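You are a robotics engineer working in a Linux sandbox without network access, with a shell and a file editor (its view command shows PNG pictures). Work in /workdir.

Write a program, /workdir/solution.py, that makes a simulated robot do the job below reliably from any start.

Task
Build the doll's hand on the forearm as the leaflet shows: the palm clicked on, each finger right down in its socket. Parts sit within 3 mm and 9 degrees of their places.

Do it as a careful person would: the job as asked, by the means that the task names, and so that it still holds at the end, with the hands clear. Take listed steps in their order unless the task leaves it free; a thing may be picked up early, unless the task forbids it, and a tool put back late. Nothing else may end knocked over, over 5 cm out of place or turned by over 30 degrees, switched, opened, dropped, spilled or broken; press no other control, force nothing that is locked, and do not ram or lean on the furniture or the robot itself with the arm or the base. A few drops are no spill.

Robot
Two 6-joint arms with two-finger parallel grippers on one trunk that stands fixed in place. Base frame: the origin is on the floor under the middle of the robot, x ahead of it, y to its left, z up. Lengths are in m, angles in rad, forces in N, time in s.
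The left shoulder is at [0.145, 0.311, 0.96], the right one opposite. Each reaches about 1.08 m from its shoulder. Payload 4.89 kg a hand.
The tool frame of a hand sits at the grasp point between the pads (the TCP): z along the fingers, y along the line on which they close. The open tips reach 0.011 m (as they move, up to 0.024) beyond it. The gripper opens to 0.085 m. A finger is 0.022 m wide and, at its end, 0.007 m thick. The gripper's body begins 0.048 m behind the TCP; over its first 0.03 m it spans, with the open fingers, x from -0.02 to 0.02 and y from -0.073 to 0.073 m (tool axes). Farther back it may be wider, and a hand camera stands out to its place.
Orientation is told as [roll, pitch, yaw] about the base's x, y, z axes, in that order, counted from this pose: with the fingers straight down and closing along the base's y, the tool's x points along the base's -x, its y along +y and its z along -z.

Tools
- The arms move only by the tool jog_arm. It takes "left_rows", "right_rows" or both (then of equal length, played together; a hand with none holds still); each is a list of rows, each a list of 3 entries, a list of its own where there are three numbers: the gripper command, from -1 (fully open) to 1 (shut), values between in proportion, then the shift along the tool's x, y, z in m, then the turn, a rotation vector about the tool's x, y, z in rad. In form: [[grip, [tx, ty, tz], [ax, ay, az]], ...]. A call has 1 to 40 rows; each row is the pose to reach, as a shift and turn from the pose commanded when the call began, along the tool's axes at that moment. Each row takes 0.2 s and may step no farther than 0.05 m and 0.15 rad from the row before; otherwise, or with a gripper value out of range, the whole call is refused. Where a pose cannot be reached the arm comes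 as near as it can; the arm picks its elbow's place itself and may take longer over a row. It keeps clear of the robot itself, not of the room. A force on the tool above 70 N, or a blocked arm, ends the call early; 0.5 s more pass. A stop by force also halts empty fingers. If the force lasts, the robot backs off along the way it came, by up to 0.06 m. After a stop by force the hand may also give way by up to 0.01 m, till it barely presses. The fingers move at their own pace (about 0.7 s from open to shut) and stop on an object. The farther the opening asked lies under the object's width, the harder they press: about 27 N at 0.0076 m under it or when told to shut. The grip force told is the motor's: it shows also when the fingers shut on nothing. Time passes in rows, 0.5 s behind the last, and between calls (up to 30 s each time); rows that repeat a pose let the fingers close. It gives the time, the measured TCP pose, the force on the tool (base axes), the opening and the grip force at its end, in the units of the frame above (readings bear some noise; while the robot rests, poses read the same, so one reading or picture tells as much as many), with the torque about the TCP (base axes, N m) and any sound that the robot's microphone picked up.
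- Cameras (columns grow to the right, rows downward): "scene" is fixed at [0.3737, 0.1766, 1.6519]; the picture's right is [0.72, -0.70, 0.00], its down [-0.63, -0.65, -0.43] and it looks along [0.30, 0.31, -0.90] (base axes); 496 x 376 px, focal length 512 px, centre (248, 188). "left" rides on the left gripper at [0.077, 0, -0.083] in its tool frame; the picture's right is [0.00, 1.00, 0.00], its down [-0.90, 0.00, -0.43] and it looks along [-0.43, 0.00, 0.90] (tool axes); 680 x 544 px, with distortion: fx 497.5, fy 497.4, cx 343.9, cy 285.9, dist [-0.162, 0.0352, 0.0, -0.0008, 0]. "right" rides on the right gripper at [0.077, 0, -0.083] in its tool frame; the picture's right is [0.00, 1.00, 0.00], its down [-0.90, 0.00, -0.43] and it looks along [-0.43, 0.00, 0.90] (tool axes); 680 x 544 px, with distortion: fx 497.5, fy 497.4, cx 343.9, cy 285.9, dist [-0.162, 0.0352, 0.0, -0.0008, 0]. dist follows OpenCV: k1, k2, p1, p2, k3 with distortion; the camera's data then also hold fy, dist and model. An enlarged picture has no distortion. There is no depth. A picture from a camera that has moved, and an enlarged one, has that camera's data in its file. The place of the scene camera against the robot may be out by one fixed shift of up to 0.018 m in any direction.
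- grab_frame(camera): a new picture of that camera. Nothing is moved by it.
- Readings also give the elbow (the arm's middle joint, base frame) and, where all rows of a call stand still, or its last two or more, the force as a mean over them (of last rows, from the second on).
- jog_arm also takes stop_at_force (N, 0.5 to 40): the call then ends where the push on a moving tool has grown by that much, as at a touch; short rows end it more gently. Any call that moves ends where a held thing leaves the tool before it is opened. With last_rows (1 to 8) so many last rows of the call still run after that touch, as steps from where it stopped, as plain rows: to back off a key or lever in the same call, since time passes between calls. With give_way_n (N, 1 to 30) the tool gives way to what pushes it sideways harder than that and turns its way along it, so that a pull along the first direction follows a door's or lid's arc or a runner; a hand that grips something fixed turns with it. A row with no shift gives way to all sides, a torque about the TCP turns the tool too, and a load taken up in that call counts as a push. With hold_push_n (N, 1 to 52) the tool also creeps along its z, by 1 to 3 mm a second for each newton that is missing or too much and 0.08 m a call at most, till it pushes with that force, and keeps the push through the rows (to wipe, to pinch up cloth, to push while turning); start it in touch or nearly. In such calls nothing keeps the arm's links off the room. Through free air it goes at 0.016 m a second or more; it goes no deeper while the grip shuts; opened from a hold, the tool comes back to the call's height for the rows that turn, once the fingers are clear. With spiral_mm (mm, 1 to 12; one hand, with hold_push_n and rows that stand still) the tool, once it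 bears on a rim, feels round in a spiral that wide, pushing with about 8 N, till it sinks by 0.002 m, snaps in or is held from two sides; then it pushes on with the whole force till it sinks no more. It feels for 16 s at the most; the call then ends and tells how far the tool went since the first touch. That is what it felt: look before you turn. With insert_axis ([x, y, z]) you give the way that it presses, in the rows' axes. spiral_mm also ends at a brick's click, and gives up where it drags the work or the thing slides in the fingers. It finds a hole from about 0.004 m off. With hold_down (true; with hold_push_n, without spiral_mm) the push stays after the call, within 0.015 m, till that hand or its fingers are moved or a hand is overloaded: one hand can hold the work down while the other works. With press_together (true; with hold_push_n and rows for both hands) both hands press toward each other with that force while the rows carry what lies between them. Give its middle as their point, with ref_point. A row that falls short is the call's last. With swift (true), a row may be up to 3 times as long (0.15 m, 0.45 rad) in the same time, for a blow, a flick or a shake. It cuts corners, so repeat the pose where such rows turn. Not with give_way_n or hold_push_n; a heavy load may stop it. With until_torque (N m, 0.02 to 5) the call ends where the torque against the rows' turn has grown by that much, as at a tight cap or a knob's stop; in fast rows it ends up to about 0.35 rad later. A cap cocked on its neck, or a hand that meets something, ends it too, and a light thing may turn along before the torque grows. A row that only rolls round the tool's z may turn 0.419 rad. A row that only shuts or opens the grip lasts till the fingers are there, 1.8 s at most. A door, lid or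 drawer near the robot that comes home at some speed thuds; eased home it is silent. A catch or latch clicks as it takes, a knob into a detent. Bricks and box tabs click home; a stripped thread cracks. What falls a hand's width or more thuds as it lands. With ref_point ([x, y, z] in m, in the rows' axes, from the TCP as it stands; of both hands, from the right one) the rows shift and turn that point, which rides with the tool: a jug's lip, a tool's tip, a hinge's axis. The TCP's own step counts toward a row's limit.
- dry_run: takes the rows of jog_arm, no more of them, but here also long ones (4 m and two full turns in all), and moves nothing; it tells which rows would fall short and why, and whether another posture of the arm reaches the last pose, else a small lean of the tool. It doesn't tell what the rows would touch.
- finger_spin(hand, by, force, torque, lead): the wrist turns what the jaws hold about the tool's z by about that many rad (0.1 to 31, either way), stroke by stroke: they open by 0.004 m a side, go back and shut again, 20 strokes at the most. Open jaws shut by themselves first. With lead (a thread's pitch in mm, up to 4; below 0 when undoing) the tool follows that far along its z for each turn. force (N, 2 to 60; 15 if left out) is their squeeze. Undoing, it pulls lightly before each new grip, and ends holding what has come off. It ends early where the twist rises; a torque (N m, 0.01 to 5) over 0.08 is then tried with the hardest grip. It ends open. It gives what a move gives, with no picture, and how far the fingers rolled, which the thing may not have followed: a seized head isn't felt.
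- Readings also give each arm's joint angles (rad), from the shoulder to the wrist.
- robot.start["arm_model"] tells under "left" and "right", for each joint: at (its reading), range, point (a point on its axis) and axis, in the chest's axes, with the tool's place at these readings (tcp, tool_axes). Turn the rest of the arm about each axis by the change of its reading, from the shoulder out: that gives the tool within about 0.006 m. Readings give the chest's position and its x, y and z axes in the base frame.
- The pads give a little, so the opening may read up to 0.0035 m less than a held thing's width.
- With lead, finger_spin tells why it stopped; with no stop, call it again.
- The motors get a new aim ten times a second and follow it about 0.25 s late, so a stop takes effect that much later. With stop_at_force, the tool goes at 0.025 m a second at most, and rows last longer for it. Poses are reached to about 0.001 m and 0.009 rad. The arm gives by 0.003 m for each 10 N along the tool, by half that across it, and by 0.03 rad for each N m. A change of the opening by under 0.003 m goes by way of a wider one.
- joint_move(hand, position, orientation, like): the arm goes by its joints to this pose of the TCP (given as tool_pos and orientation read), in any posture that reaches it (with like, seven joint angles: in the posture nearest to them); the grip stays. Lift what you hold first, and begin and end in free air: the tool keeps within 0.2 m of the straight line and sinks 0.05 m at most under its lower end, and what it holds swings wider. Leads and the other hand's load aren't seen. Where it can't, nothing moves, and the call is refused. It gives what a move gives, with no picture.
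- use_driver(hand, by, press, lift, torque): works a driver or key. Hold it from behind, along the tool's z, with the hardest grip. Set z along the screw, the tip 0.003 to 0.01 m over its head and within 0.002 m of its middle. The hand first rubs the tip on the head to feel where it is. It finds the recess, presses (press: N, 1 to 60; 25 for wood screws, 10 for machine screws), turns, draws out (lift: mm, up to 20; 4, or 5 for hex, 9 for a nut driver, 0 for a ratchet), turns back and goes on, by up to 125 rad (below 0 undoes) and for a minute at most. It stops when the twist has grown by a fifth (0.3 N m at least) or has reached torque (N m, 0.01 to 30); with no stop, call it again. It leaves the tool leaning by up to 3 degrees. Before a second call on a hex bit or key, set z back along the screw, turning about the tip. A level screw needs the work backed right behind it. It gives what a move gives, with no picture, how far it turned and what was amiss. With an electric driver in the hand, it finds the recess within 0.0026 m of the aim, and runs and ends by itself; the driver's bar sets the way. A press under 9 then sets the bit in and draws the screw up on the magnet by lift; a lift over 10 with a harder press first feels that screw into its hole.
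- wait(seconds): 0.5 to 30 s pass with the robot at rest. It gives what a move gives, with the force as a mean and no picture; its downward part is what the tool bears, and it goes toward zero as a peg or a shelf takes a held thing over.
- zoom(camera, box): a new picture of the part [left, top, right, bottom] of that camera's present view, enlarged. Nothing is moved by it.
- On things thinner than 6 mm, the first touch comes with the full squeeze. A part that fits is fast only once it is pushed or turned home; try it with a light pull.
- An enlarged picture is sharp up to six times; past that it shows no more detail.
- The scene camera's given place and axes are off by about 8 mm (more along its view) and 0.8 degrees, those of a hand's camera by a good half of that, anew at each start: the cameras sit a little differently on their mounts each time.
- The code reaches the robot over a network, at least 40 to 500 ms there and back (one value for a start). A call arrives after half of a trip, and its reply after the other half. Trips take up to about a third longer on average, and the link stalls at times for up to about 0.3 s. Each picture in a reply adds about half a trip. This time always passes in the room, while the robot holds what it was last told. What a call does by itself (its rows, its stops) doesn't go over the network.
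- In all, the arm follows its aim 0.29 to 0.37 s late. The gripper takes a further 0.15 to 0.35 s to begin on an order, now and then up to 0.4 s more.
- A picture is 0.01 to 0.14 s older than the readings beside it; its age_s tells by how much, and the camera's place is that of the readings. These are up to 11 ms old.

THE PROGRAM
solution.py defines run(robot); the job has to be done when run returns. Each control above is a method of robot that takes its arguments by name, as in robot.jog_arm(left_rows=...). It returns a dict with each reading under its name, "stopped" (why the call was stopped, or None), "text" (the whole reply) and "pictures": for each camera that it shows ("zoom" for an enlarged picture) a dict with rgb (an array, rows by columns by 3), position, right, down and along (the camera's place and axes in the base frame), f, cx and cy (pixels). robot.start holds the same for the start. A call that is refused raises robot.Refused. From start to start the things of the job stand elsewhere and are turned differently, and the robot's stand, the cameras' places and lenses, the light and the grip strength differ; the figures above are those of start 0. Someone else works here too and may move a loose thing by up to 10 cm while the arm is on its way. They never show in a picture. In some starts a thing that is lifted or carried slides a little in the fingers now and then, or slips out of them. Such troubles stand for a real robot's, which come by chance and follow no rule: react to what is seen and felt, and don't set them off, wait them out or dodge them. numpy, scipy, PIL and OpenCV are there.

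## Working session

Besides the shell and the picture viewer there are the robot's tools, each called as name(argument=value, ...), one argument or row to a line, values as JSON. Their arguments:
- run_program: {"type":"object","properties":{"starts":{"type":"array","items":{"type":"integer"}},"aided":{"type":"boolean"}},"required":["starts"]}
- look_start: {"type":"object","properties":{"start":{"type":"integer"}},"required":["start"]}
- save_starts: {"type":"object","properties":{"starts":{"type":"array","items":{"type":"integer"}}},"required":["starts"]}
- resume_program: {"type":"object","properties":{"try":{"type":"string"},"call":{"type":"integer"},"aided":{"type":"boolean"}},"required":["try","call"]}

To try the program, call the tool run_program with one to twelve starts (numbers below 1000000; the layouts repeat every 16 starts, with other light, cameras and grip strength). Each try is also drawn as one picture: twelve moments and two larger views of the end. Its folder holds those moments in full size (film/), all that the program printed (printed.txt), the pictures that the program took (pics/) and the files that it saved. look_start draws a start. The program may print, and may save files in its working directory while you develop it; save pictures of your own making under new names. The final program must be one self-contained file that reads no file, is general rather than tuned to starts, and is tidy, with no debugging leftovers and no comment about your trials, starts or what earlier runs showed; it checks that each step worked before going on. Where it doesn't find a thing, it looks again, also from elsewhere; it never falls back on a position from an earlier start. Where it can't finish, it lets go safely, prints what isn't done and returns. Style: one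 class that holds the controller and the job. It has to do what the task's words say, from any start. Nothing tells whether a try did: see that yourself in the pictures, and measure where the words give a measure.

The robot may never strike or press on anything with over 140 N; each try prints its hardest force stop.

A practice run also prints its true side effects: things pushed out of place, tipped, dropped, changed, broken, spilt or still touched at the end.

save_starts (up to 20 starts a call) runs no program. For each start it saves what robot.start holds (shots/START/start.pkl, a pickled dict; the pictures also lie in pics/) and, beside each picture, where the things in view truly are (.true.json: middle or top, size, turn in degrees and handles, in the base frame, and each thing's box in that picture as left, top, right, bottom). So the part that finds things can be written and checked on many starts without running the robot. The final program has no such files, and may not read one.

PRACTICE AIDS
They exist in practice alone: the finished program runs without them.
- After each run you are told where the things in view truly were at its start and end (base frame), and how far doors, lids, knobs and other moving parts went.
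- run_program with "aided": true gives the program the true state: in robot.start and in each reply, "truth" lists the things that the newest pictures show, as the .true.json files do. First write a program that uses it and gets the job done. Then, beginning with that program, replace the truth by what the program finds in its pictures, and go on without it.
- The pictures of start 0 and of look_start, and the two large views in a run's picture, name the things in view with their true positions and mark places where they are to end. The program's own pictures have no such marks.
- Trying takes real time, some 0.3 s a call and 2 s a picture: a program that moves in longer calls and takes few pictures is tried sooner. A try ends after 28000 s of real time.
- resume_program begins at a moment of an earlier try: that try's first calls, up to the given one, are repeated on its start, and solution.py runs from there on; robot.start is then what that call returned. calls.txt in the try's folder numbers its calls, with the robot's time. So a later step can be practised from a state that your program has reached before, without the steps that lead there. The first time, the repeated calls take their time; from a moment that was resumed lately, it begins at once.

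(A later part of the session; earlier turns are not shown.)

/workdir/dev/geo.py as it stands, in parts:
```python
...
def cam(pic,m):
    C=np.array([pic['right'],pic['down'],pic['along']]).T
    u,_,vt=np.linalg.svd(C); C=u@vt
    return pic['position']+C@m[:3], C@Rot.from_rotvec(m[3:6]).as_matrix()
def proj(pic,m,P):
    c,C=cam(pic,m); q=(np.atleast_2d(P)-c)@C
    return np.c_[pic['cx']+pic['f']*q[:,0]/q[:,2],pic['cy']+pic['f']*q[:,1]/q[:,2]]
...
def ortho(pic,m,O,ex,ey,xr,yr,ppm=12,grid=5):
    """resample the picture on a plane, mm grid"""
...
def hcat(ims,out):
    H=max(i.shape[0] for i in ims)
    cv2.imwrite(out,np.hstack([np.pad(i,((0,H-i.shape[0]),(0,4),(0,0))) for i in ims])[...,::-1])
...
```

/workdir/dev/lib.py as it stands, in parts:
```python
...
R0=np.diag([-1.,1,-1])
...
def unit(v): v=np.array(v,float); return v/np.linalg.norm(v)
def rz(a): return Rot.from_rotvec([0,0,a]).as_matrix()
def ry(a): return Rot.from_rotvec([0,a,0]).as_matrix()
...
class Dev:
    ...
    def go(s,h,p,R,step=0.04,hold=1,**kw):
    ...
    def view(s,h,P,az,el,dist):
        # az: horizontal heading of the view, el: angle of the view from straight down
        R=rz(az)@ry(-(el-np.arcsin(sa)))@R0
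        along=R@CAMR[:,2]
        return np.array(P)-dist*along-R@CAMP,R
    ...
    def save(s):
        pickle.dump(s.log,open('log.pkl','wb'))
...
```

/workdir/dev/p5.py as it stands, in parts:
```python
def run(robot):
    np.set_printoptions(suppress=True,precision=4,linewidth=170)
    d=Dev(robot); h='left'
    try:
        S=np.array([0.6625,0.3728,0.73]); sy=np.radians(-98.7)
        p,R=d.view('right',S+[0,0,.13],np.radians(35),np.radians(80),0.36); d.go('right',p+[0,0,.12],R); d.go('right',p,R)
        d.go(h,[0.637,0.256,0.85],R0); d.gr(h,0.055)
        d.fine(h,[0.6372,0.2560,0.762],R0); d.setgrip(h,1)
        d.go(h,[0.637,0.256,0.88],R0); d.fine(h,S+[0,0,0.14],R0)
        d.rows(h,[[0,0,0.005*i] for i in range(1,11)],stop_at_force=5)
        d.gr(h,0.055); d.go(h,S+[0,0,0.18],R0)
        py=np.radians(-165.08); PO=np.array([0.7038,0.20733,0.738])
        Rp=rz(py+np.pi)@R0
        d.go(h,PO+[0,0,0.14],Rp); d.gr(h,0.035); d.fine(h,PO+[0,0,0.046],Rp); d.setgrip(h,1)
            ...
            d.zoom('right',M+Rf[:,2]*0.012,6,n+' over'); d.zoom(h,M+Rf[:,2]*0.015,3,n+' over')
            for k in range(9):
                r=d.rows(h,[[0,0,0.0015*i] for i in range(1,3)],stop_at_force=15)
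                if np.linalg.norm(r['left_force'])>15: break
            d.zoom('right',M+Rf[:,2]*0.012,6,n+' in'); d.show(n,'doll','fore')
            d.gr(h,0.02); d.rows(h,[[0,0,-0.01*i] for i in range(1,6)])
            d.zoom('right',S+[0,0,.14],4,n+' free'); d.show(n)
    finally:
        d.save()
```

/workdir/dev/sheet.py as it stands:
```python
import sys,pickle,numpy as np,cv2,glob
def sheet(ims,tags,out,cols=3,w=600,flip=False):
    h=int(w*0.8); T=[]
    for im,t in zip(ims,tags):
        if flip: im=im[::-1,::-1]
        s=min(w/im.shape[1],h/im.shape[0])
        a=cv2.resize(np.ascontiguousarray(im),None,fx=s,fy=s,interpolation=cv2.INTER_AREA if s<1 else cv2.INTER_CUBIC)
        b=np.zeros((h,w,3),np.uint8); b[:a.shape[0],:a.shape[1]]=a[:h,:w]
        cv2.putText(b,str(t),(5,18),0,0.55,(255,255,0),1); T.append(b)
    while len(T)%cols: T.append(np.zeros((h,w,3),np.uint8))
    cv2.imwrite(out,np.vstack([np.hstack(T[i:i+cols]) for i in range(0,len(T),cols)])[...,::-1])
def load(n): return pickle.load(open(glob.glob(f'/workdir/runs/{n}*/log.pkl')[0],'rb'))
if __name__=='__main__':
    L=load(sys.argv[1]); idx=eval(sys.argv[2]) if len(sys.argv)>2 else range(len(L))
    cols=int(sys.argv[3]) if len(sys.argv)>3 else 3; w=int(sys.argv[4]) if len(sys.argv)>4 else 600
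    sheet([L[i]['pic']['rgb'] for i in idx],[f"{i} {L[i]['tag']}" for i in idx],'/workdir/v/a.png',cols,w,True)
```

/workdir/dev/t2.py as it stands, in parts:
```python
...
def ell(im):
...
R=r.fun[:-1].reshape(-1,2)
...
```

View /workdir/v/a.png

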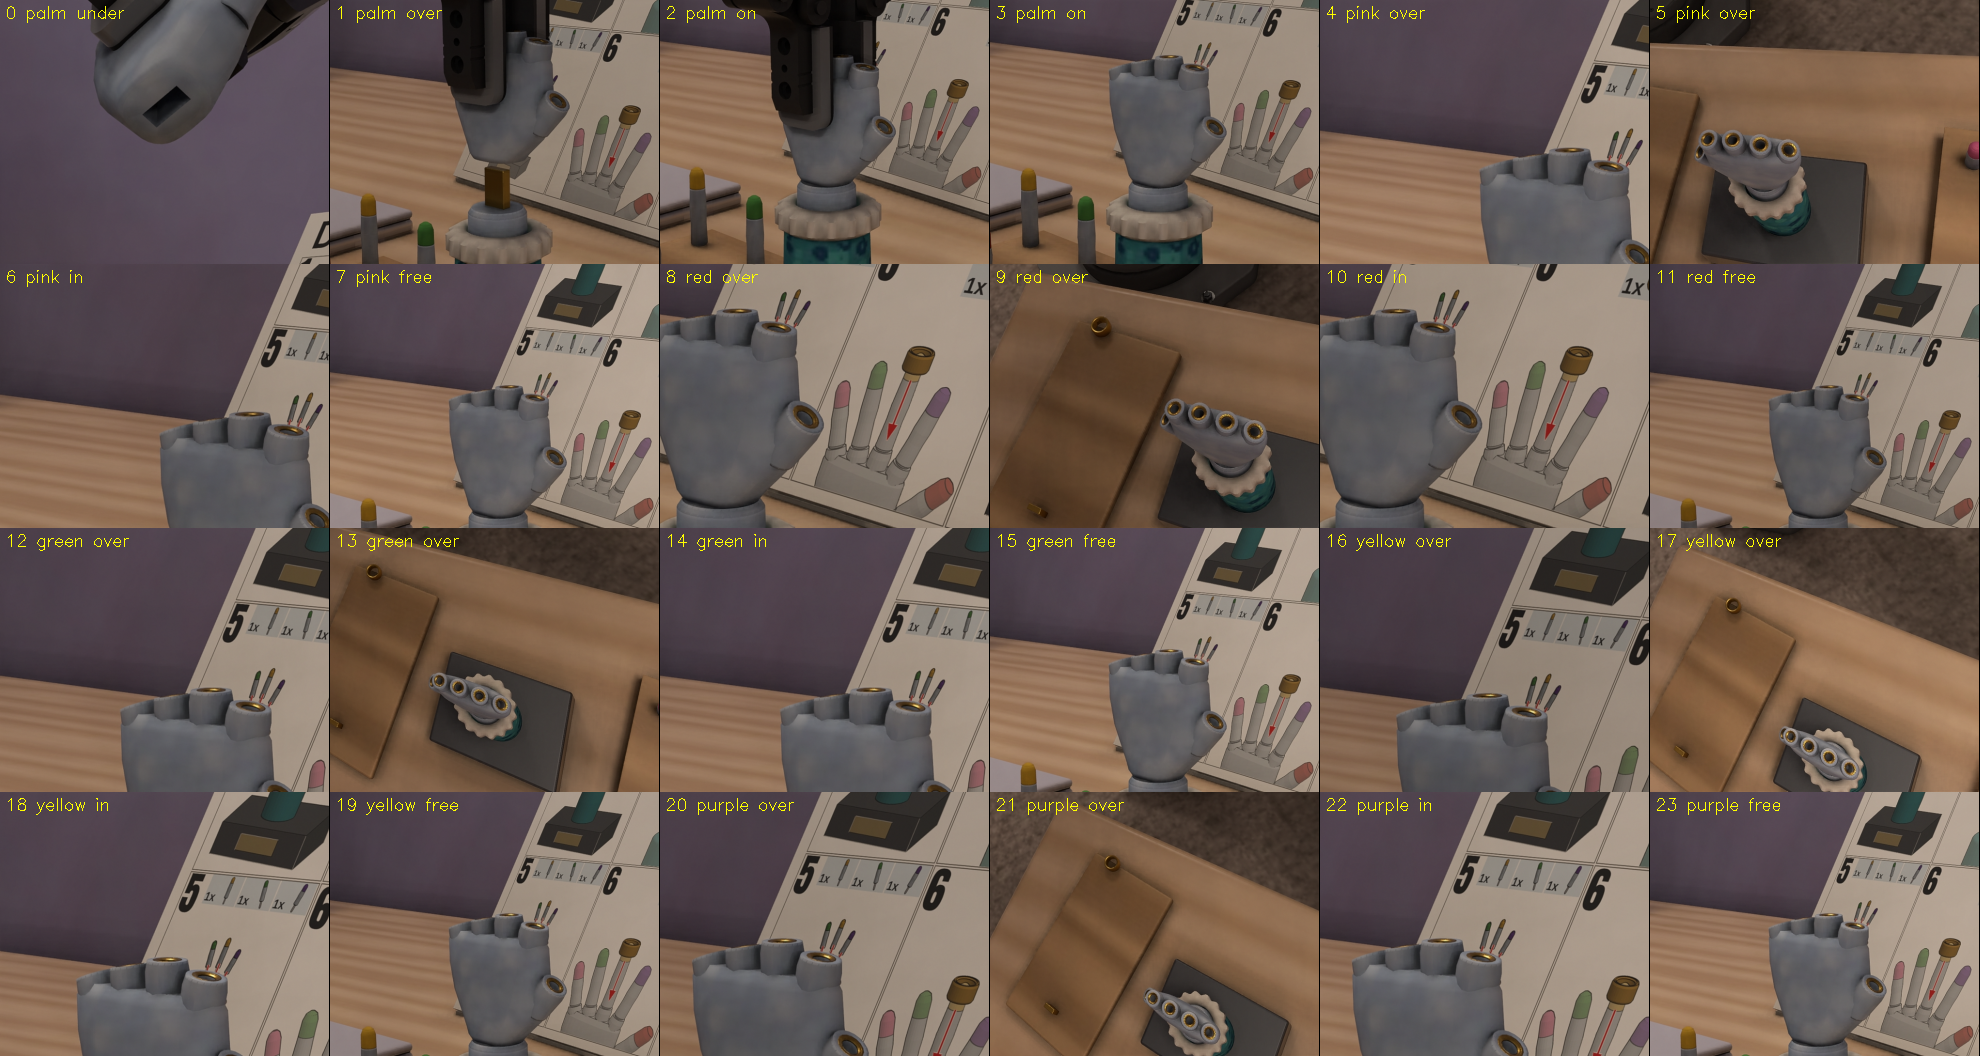

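```bash
cd /workdir; grep -A5 '== pink' runs/009_start2/printed.txt | cut -c1-200; awk '$2>70 && $2<84' runs/009_start2/calls.txt
python3 - <<'EOF'
s=open('dev/p5.py').read()
a=s.index("        p,R=d.view('right'"); b=s.index("        RK=np")
s=s[:a]+"        d.grip[h]=0.06; d.go(h,S+[0,0,0.24],R0)\n"+s[b:]
s=s.replace("h='left'\n","h='left'\n    import sys; sys.stdout=open('dbg.txt','w')\n").replace("        d.save()","        d.save(); sys.stdout.close(); sys.stdout=sys.__stdout__")
open('dev/p6.py','w').write(s)
EOF
cat dev/lib.py dev/p6.py > solution.py
```

```text
===== pink
left go [0.6626 0.3731 0.97  ] err mm [  0.1  -0.1 -13.2] [ 0.0028 -0.0062 -1.3544] F [0.4, 0.6, 0.0] op 0.0399 None 
left grip 0.4117647058823529 0.025 0.1 [-0.7, -0.2, 0.3] None
left go [0.6363 0.4778 0.97  ] err mm [  25.8 -102.6  -13.4] [-0.0021 -0.0152 -1.3454] F [0.2, 0.9, -0.2] op 0.025 None 
left go [0.6363 0.4778 0.819 ] err mm [ 25.1 -99.7 137. ] [-0.0021 -0.0152 -1.3454] F [-0.1, 0.8, 0.7] op 0.025 None 
left go [0.6363 0.4778 0.787 ] err mm [ 24.4 -97.4 166.6] [-0.0013 -0.0145 -1.3364] F [-0.3, -0.4, 1.1] op 0.025 None 
37 70.1 s jog_arm
38 71.7 s jog_arm
39 72.2 s zoom
40 75.8 s jog_arm
41 77.8 s jog_arm
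42 78.3 s zoom
43 82.6 s jog_arm
```

resume_program(
  try="runs/009_start2",
  call=42,
  aided=true,
)

```text
start 2: the program ran to its end; ended at 313 s after 146 calls; force stops 0; side effects: none; picture: runs/010_start2/film.png
truly, at the start (base frame, m): forearm stand middle [0.662, 0.373, 0.783], turned -99.0 degrees; lace cuff middle [0.637, 0.256, 0.743], turned -104.0 degrees; purple-tipped finger middle [0.646, 0.525, 0.761], turned -103.0 degrees; pink-tipped finger middle [0.636, 0.478, 0.758], turned -103.0 degrees; red-tipped thumb middle [0.685, 0.491, 0.757], turned -103.0 degrees; yellow-tipped finger middle [0.734, 0.505, 0.764], turned -103.0 degrees; green-tipped finger middle [0.723, 0.458, 0.762], turned -103.0 degrees; gold ring middle [0.56, 0.255, 0.742], turned 32.0 degrees; doll palm middle [0.7, 0.207, 0.762], turned -165.0 degrees; small parts board middle [0.641, 0.255, 0.74], turned -104.0 degrees
truly, at the end (base frame, m): forearm stand middle [0.662, 0.373, 0.783], turned -100.0 degrees; lace cuff middle [0.662, 0.372, 0.809], turned -104.0 degrees; purple-tipped finger middle [0.656, 0.336, 0.871], turned -157.0 degrees; pink-tipped finger middle [0.666, 0.395, 0.871], turned -118.0 degrees; red-tipped thumb middle [0.656, 0.34, 0.852], turned -114.0 degrees; yellow-tipped finger middle [0.661, 0.367, 0.885], turned -91.0 degrees; green-tipped finger middle [0.664, 0.381, 0.879], turned -109.0 degrees; gold ring middle [0.56, 0.255, 0.742], turned 32.0 degrees; doll palm middle [0.661, 0.369, 0.846], turned -100.0 degrees; small parts board middle [0.641, 0.255, 0.74], turned -104.0 degrees; finger rack middle [0.686, 0.492, 0.74], turned -103.0 degrees; hand leaflet middle [1.001, 0.402, 0.863], turned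 -108.0 degrees
```

```bash
cd /workdir; grep -v ' go ' runs/010*/dbg.txt | grep -v -e 'doll' -e 'grip 0' | sed 's/  */ /g; s/{.stop_at_force.: //; s/left rows//; s/the force on the tool changed.*{/{/; s/M \[[^]]*\]//; s/None//; s/.t.: [0-9.]*//' | cut -c1-120 ; python3 dev/sheet.py 010 "range(0,len(L))" 4 400
```

```text
===== pink
left grip 1 0.0078 34.9 [-0.8, 0.0, 0.4] 
 {} [636.6 477.9 791.6] F [0.0, -0.2, -0.6]  op 0.0078  {}
 {} [636.7 477.8 807.1] F [-0.1, 0.4, -0.3]  op 0.0078  {}
 15} [669.5 407.7 912.5] F [-0.5, 0.2, 0.2]  op 0.0078  {}
 15} [669.1 407.3 909.4] F [1.4, 1.2, 1.4]  op 0.0078  {}
 15} [668.2 407.2 907.5] F [0.4, 2.6, 3.2]  op 0.0078  {}
 15} [668.3 405.9 903.2] F [-1.6, 2.8, -0.1]  op 0.0078  {}
 15} [668.1 405. 900.7] F [-0.7, 1.8, 0.1]  op 0.0078  {}
 15} [667.4 403.9 898.1] F [0.2, 1.9, 0.2]  op 0.0078  {}
 15} [667.7 403.8 898. ] F [-1.4, 1.8, 5.0]  op 0.0078  {}
 15} [667.6 403.7 897.9] F [-1.1, 6.2, 11.2]  op 0.0078  {}
 15} [667.5 403.6 897.9] F [-1.0, 8.6, 18.3]  op 0.0078  {}
 pink-tipped finger [0.666, 0.394, 0.872] -104.0 21 [0.851, 0.893]
 forearm stand [0.663, 0.373, 0.783] -99.0 0 [0.73, 0.837]
 {} [671.7 418.8 936.2] F [0.2, 0.4, -0.7]  op 0.0196  {}
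 pink-tipped finger [0.666, 0.394, 0.872] -104.0 21 [0.851, 0.893]
===== red
left grip 1 0.0096 34.8 [0.5, -0.1, 0.4] 
 {} [686.5 489.6 791.9] F [0.6, 0.0, 0.3]  op 0.0096  {}
 {} [685.5 488.3 806. ] F [0.0, 0.8, 0.3]  op 0.0096  {}
 15} [651.9 313. 884.6] F [-0.1, 0.3, 0.4]  op 0.0096  {}
 15} [651.5 313.9 881.9] F [-0.7, -0.4, -0.1]  op 0.0096  {}
 15} [651.5 314.3 882.1] F [-1.6, -5.8, 3.8]  op 0.0096  {}
 15} [651.9 314.2 882. ] F [-4.5, -8.0, 8.2]  op 0.0096  {}
 15} [652.7 318.9 876.6] F [2.7, -5.4, 0.4]  op 0.0096  {}
 15} [653.2 320.8 875. ] F [1.4, -5.3, 0.2]  op 0.0096  {}
 15} [653.3 322.4 872.7] F [0.5, -4.1, 1.0]  op 0.0096  {}
 15} [653.3 322.4 872.6] F [-1.7, -7.0, 7.2]  op 0.0096  {}
 15} [653.5 322.9 872.8] F [-4.1, -12.7, 12.6]  op 0.0096  {}
 red-tipped thumb [0.656, 0.342, 0.853] -105.0 41 [0.834, 0.871]
 forearm stand [0.662, 0.373, 0.784] -100.0 0 [0.73, 0.838]
 {} [648.4 294.3 904.6] F [0.3, -0.5, 0.0]  op 0.0204  {}
 red-tipped thumb [0.656, 0.34, 0.852] -105.0 47 [0.834, 0.869]
===== green
left grip 1 0.0084 34.9 [-0.6, 0.2, 0.7] 
 {} [724.5 457.6 801.4] F [0.2, 0.3, -0.8]  op 0.0084  {}
 {} [724.1 458.4 816.2] F [-0.1, -0.2, -0.9]  op 0.0084  {}
 15} [664.8 390.6 927. ] F [0.2, 0.0, 0.0]  op 0.0084  {}
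 15} [664.3 390.6 924.8] F [-1.2, 0.4, -0.4]  op 0.0084  {}
 15} [664.5 390.7 921.6] F [0.0, -0.3, 1.1]  op 0.0084  {}
 15} [664.6 389.5 917.9] F [-0.4, -0.8, 0.3]  op 0.0084  {}
 15} [664.4 389.1 915.7] F [0.1, -0.6, 0.9]  op 0.0084  {}
 15} [664.5 388.6 912.9] F [-2.7, -0.7, 2.7]  op 0.0084  {}
 15} [664.2 388.2 911.2] F [-0.5, -0.9, 2.6]  op 0.0084  {}
 15} [664.6 388.1 911.2] F [-4.7, 0.5, 10.8]  op 0.0084  {}
 15} [664.9 387.9 911.2] F [-7.2, 2.6, 19.1]  op 0.0084  {}
 green-tipped finger [0.664, 0.382, 0.879] -97.0 11 [0.854, 0.905]
 forearm stand [0.662, 0.373, 0.783] -100.0 0 [0.73, 0.837]
 {} [665.1 396.4 952.9] F [1.1, 0.7, 0.3]  op 0.0198  {}
 green-tipped finger [0.663, 0.381, 0.879] -98.0 10 [0.854, 0.905]
===== yellow
left grip 1 0.0084 34.5 [-0.3, 0.6, 1.3] 
 {} [736.3 504.8 806.7] F [-0.3, 0.4, 0.6]  op 0.0084  {}
 {} [734.8 505.4 821.4] F [-0.4, 0.1, 0.9]  op 0.0084  {}
 15} [662.5 367.5 936.5] F [-1.0, -0.4, -0.4]  op 0.0084  {}
 15} [662.6 367.4 933.3] F [-0.9, -0.8, 2.1]  op 0.0084  {}
 15} [662.4 367.5 933. ] F [-1.1, 0.6, 8.9]  op 0.0084  {}
 15} [662.6 367.4 925.6] F [-3.6, 1.1, 1.4]  op 0.0084  {}
 15} [662.7 367.4 923.1] F [-2.9, -0.7, 2.0]  op 0.0084  {}
 15} [662.5 367.5 920.6] F [-3.5, -0.7, 5.4]  op 0.0084  {}
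 15} [662.4 367.2 920.5] F [-3.0, 2.1, 8.8]  op 0.0084  {}
 15} [662.4 367.2 920.5] F [-4.2, 2.2, 14.1]  op 0.0084  {}
 15} [662.3 367.4 920.5] F [-5.4, -0.7, 22.5]  op 0.0084  {}
 yellow-tipped finger [0.662, 0.366, 0.885] -103.0 2 [0.857, 0.912]
 forearm stand [0.662, 0.373, 0.783] -100.0 0 [0.73, 0.837]
 {} [662.4 367.4 960.6] F [-0.3, 0.1, -0.5]  op 0.0199  {}
 yellow-tipped finger [0.661, 0.366, 0.885] -103.0 0 [0.857, 0.912]
===== purple
left grip 1 0.0082 34.8 [1.0, -0.5, 0.4] 
 {} [647.7 527.5 800.1] F [-0.6, 0.3, 0.8]  op 0.0082  {}
 {} [646.3 527.3 813.1] F [0.2, -0.2, 0.6]  op 0.0082  {}
 15} [656.9 343. 927.7] F [0.5, 0.3, -0.4]  op 0.0082  {}
 15} [656.5 343.8 923.5] F [-0.2, 0.0, 1.0]  op 0.0082  {}
 15} [656.6 343.5 923.4] F [-0.8, -0.6, 4.3]  op 0.0082  {}
 15} [656.8 343.2 921.2] F [-1.5, -3.1, 6.8]  op 0.0082  {}
 15} [656.7 343. 921.1] F [-2.4, -3.5, 13.8]  op 0.0082  {}
 15} [657.2 343. 921. ] F [-3.7, -6.3, 18.8]  op 0.0082  {}
 purple-tipped finger [0.658, 0.351, 0.889] -110.0 24 [0.866, 0.913]
 forearm stand [0.662, 0.373, 0.783] -100.0 0 [0.73, 0.837]
 {} [655.5 337.9 960. ] F [0.1, 0.2, 0.7]  op 0.0198  {}
 purple-tipped finger [0.656, 0.336, 0.871] -157.0 88 [0.865, 0.876]
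```

View /workdir/v/a.png

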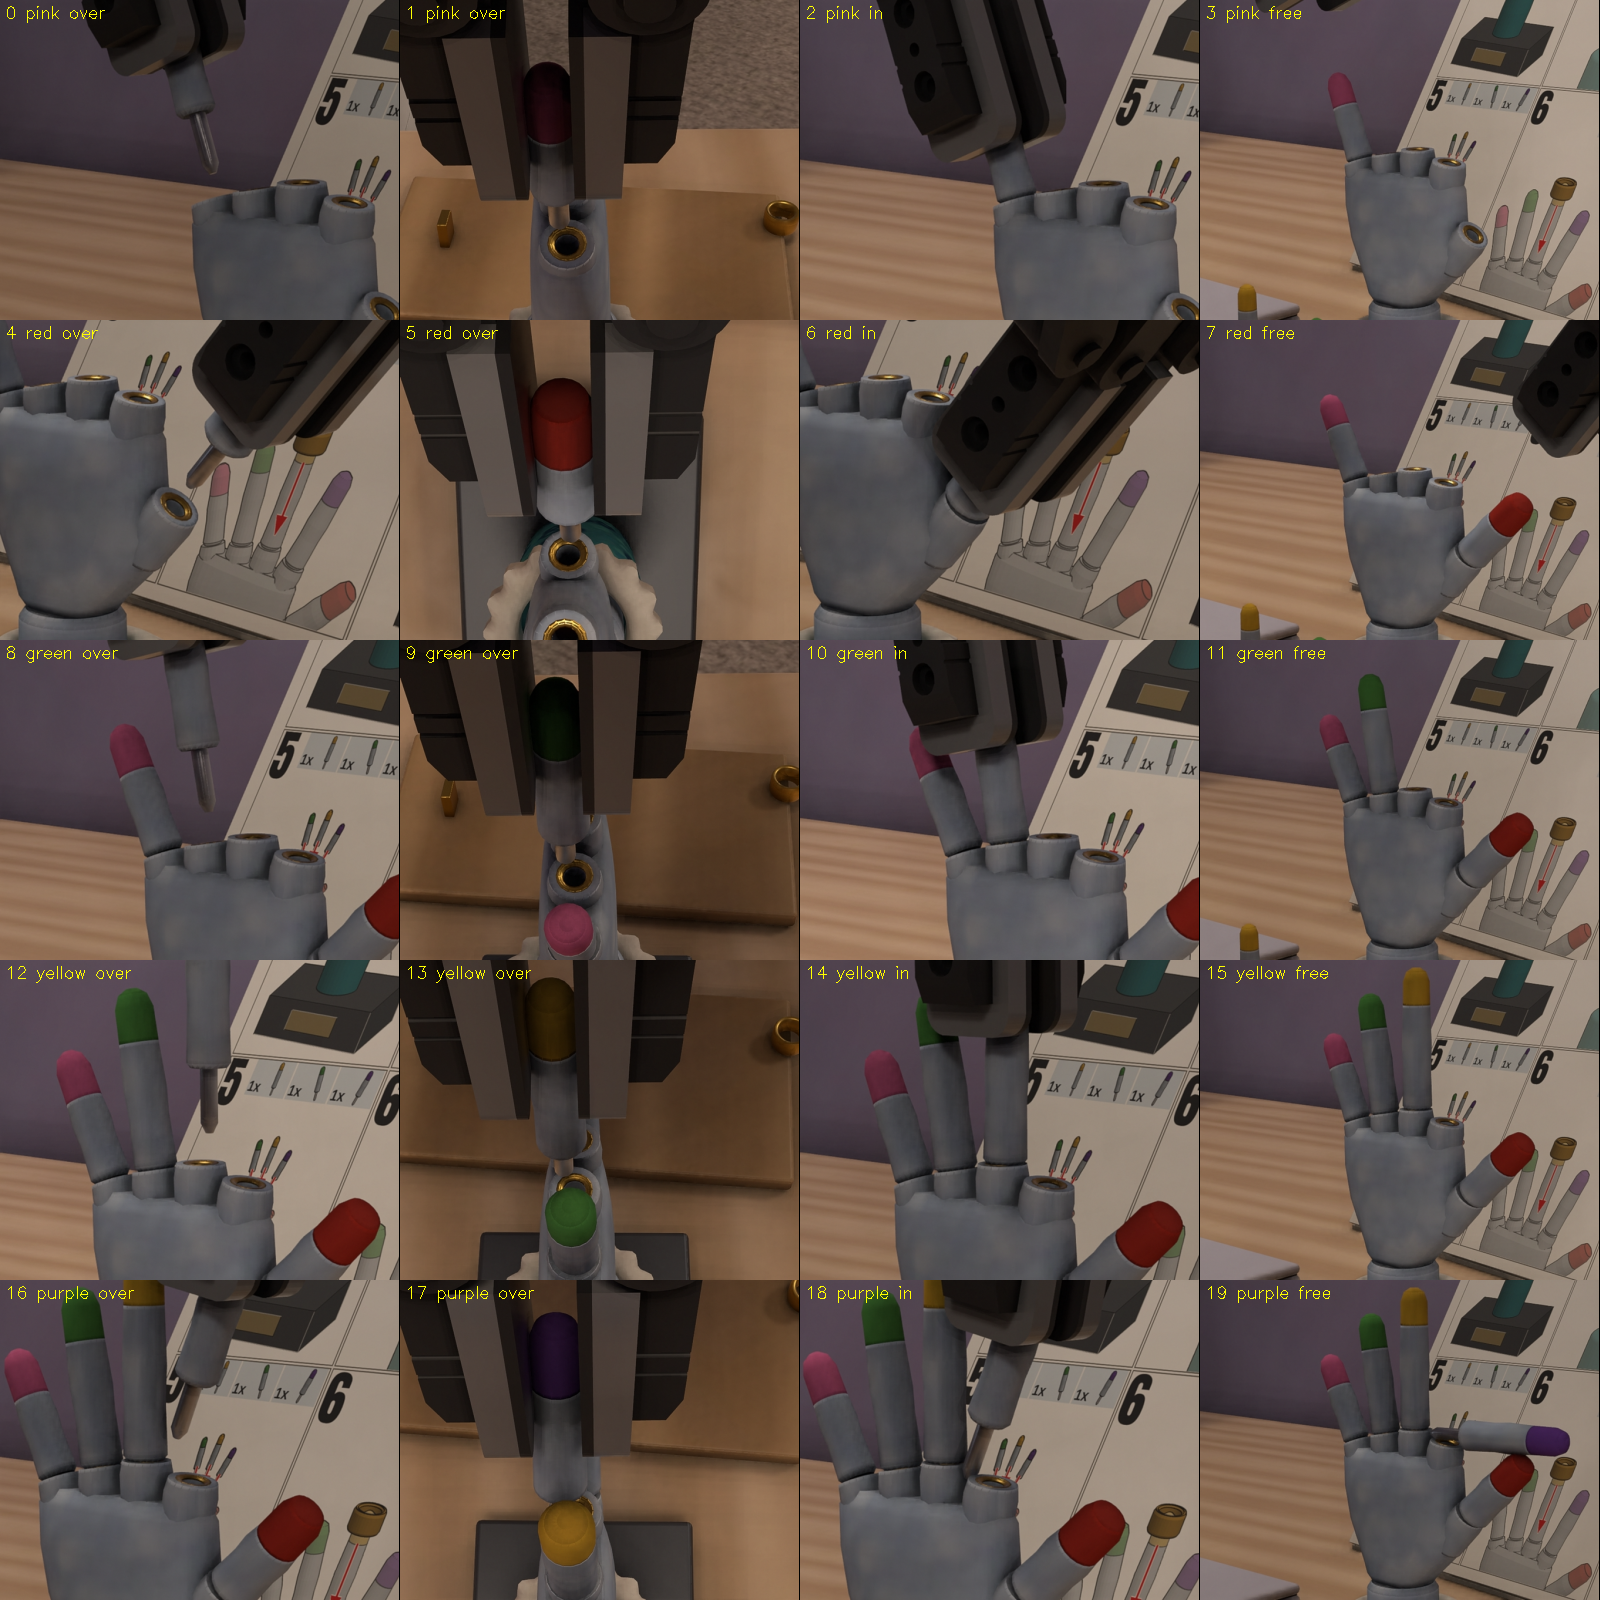

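```bash
cd /workdir; cat > dev/t5.py <<'EOF'
from geo import *
from scipy.optimize import least_squares
exec(open('dev/t2.py').read().split("def ell(im):")[1].split("E=[")[0].join(["def ell(im):",""]))
m,P0=pickle.load(open('v/m2.pkl','rb')); A=load('008')[:5]
mr=np.zeros(6); obs=[]
for e in A:
    c=np.array([x[0] for x in ell(e['pic']['rgb'])])+.5; uv=proj(e['pic'],mr,P0); best=None
    for a in range(len(c)):
        for b in range(5):
            s=c[a]-uv[b]; D=np.linalg.norm(c[:,None]-uv[None]-s,axis=2); sc=np.minimum(D.min(1),30).sum()+0.1*np.linalg.norm(s)
            if best is None or sc<best[0]: best=(sc,D)
    obs+=[(e['pic'],best[1][a].argmin(),c[a]) for a in range(len(c)) if best[1][a].min()<25]
r=least_squares(lambda x:np.concatenate([proj(p,x,P0[j])[0]-c for p,j,c in obs]),mr,x_scale=1e-3,loss='soft_l1'); mr=r.x; print(len(obs),mr*1e3,r.fun.std())
pickle.dump(mr,open('v/m2r.pkl','wb'))
L=load('010'); L9=load('009'); S=np.array([0.6625,0.3728,0.822]); R=rz(np.radians(-99))
def side(pic,mm,P,ax):
    c,_=cam(pic,mm); return ortho(pic,mm,P,unit(np.cross(ax,c-P)),ax,(-8,8),(-3,52),15,2)
ims=[]
for k,(x,z,a) in ((0,(-18.4,42.2,-21.5)),(4,(27.45,25.3,41.5)),(12,(6.15,48,0)),(3,(-18.4,42.2,-21.5)),(7,(27.45,25.3,47)),(11,(-6.2,45.6,-10.5)),(15,(6.15,48,0))):
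    ims.append(side(L[k]['pic'],mr,S+R@[x*1e-3,0,z*1e-3],R@ry(np.radians(a))[:,2]))
hcat(ims,'v/a.png')
L5=load('005'); I=np.eye(3)
hcat([ortho(L5[9]['pic'],m,[.6372,.256,.748],I[0],I[1],(-22,22),(-22,22),13,2),ortho(L5[10]['pic'],m,[.560,.255,.746],I[0],I[1],(-11,11),(-10,10),26,2),ortho(L9[3]['pic'],mr,S,R[:,0],Z,(-28,36),(-22,52),9,5)],'v/b.png')
EOF
python3 dev/t5.py
```

```text
19 [-8.63  0.86 11.48 19.24 39.21 -1.31] 4.022057118608163
```

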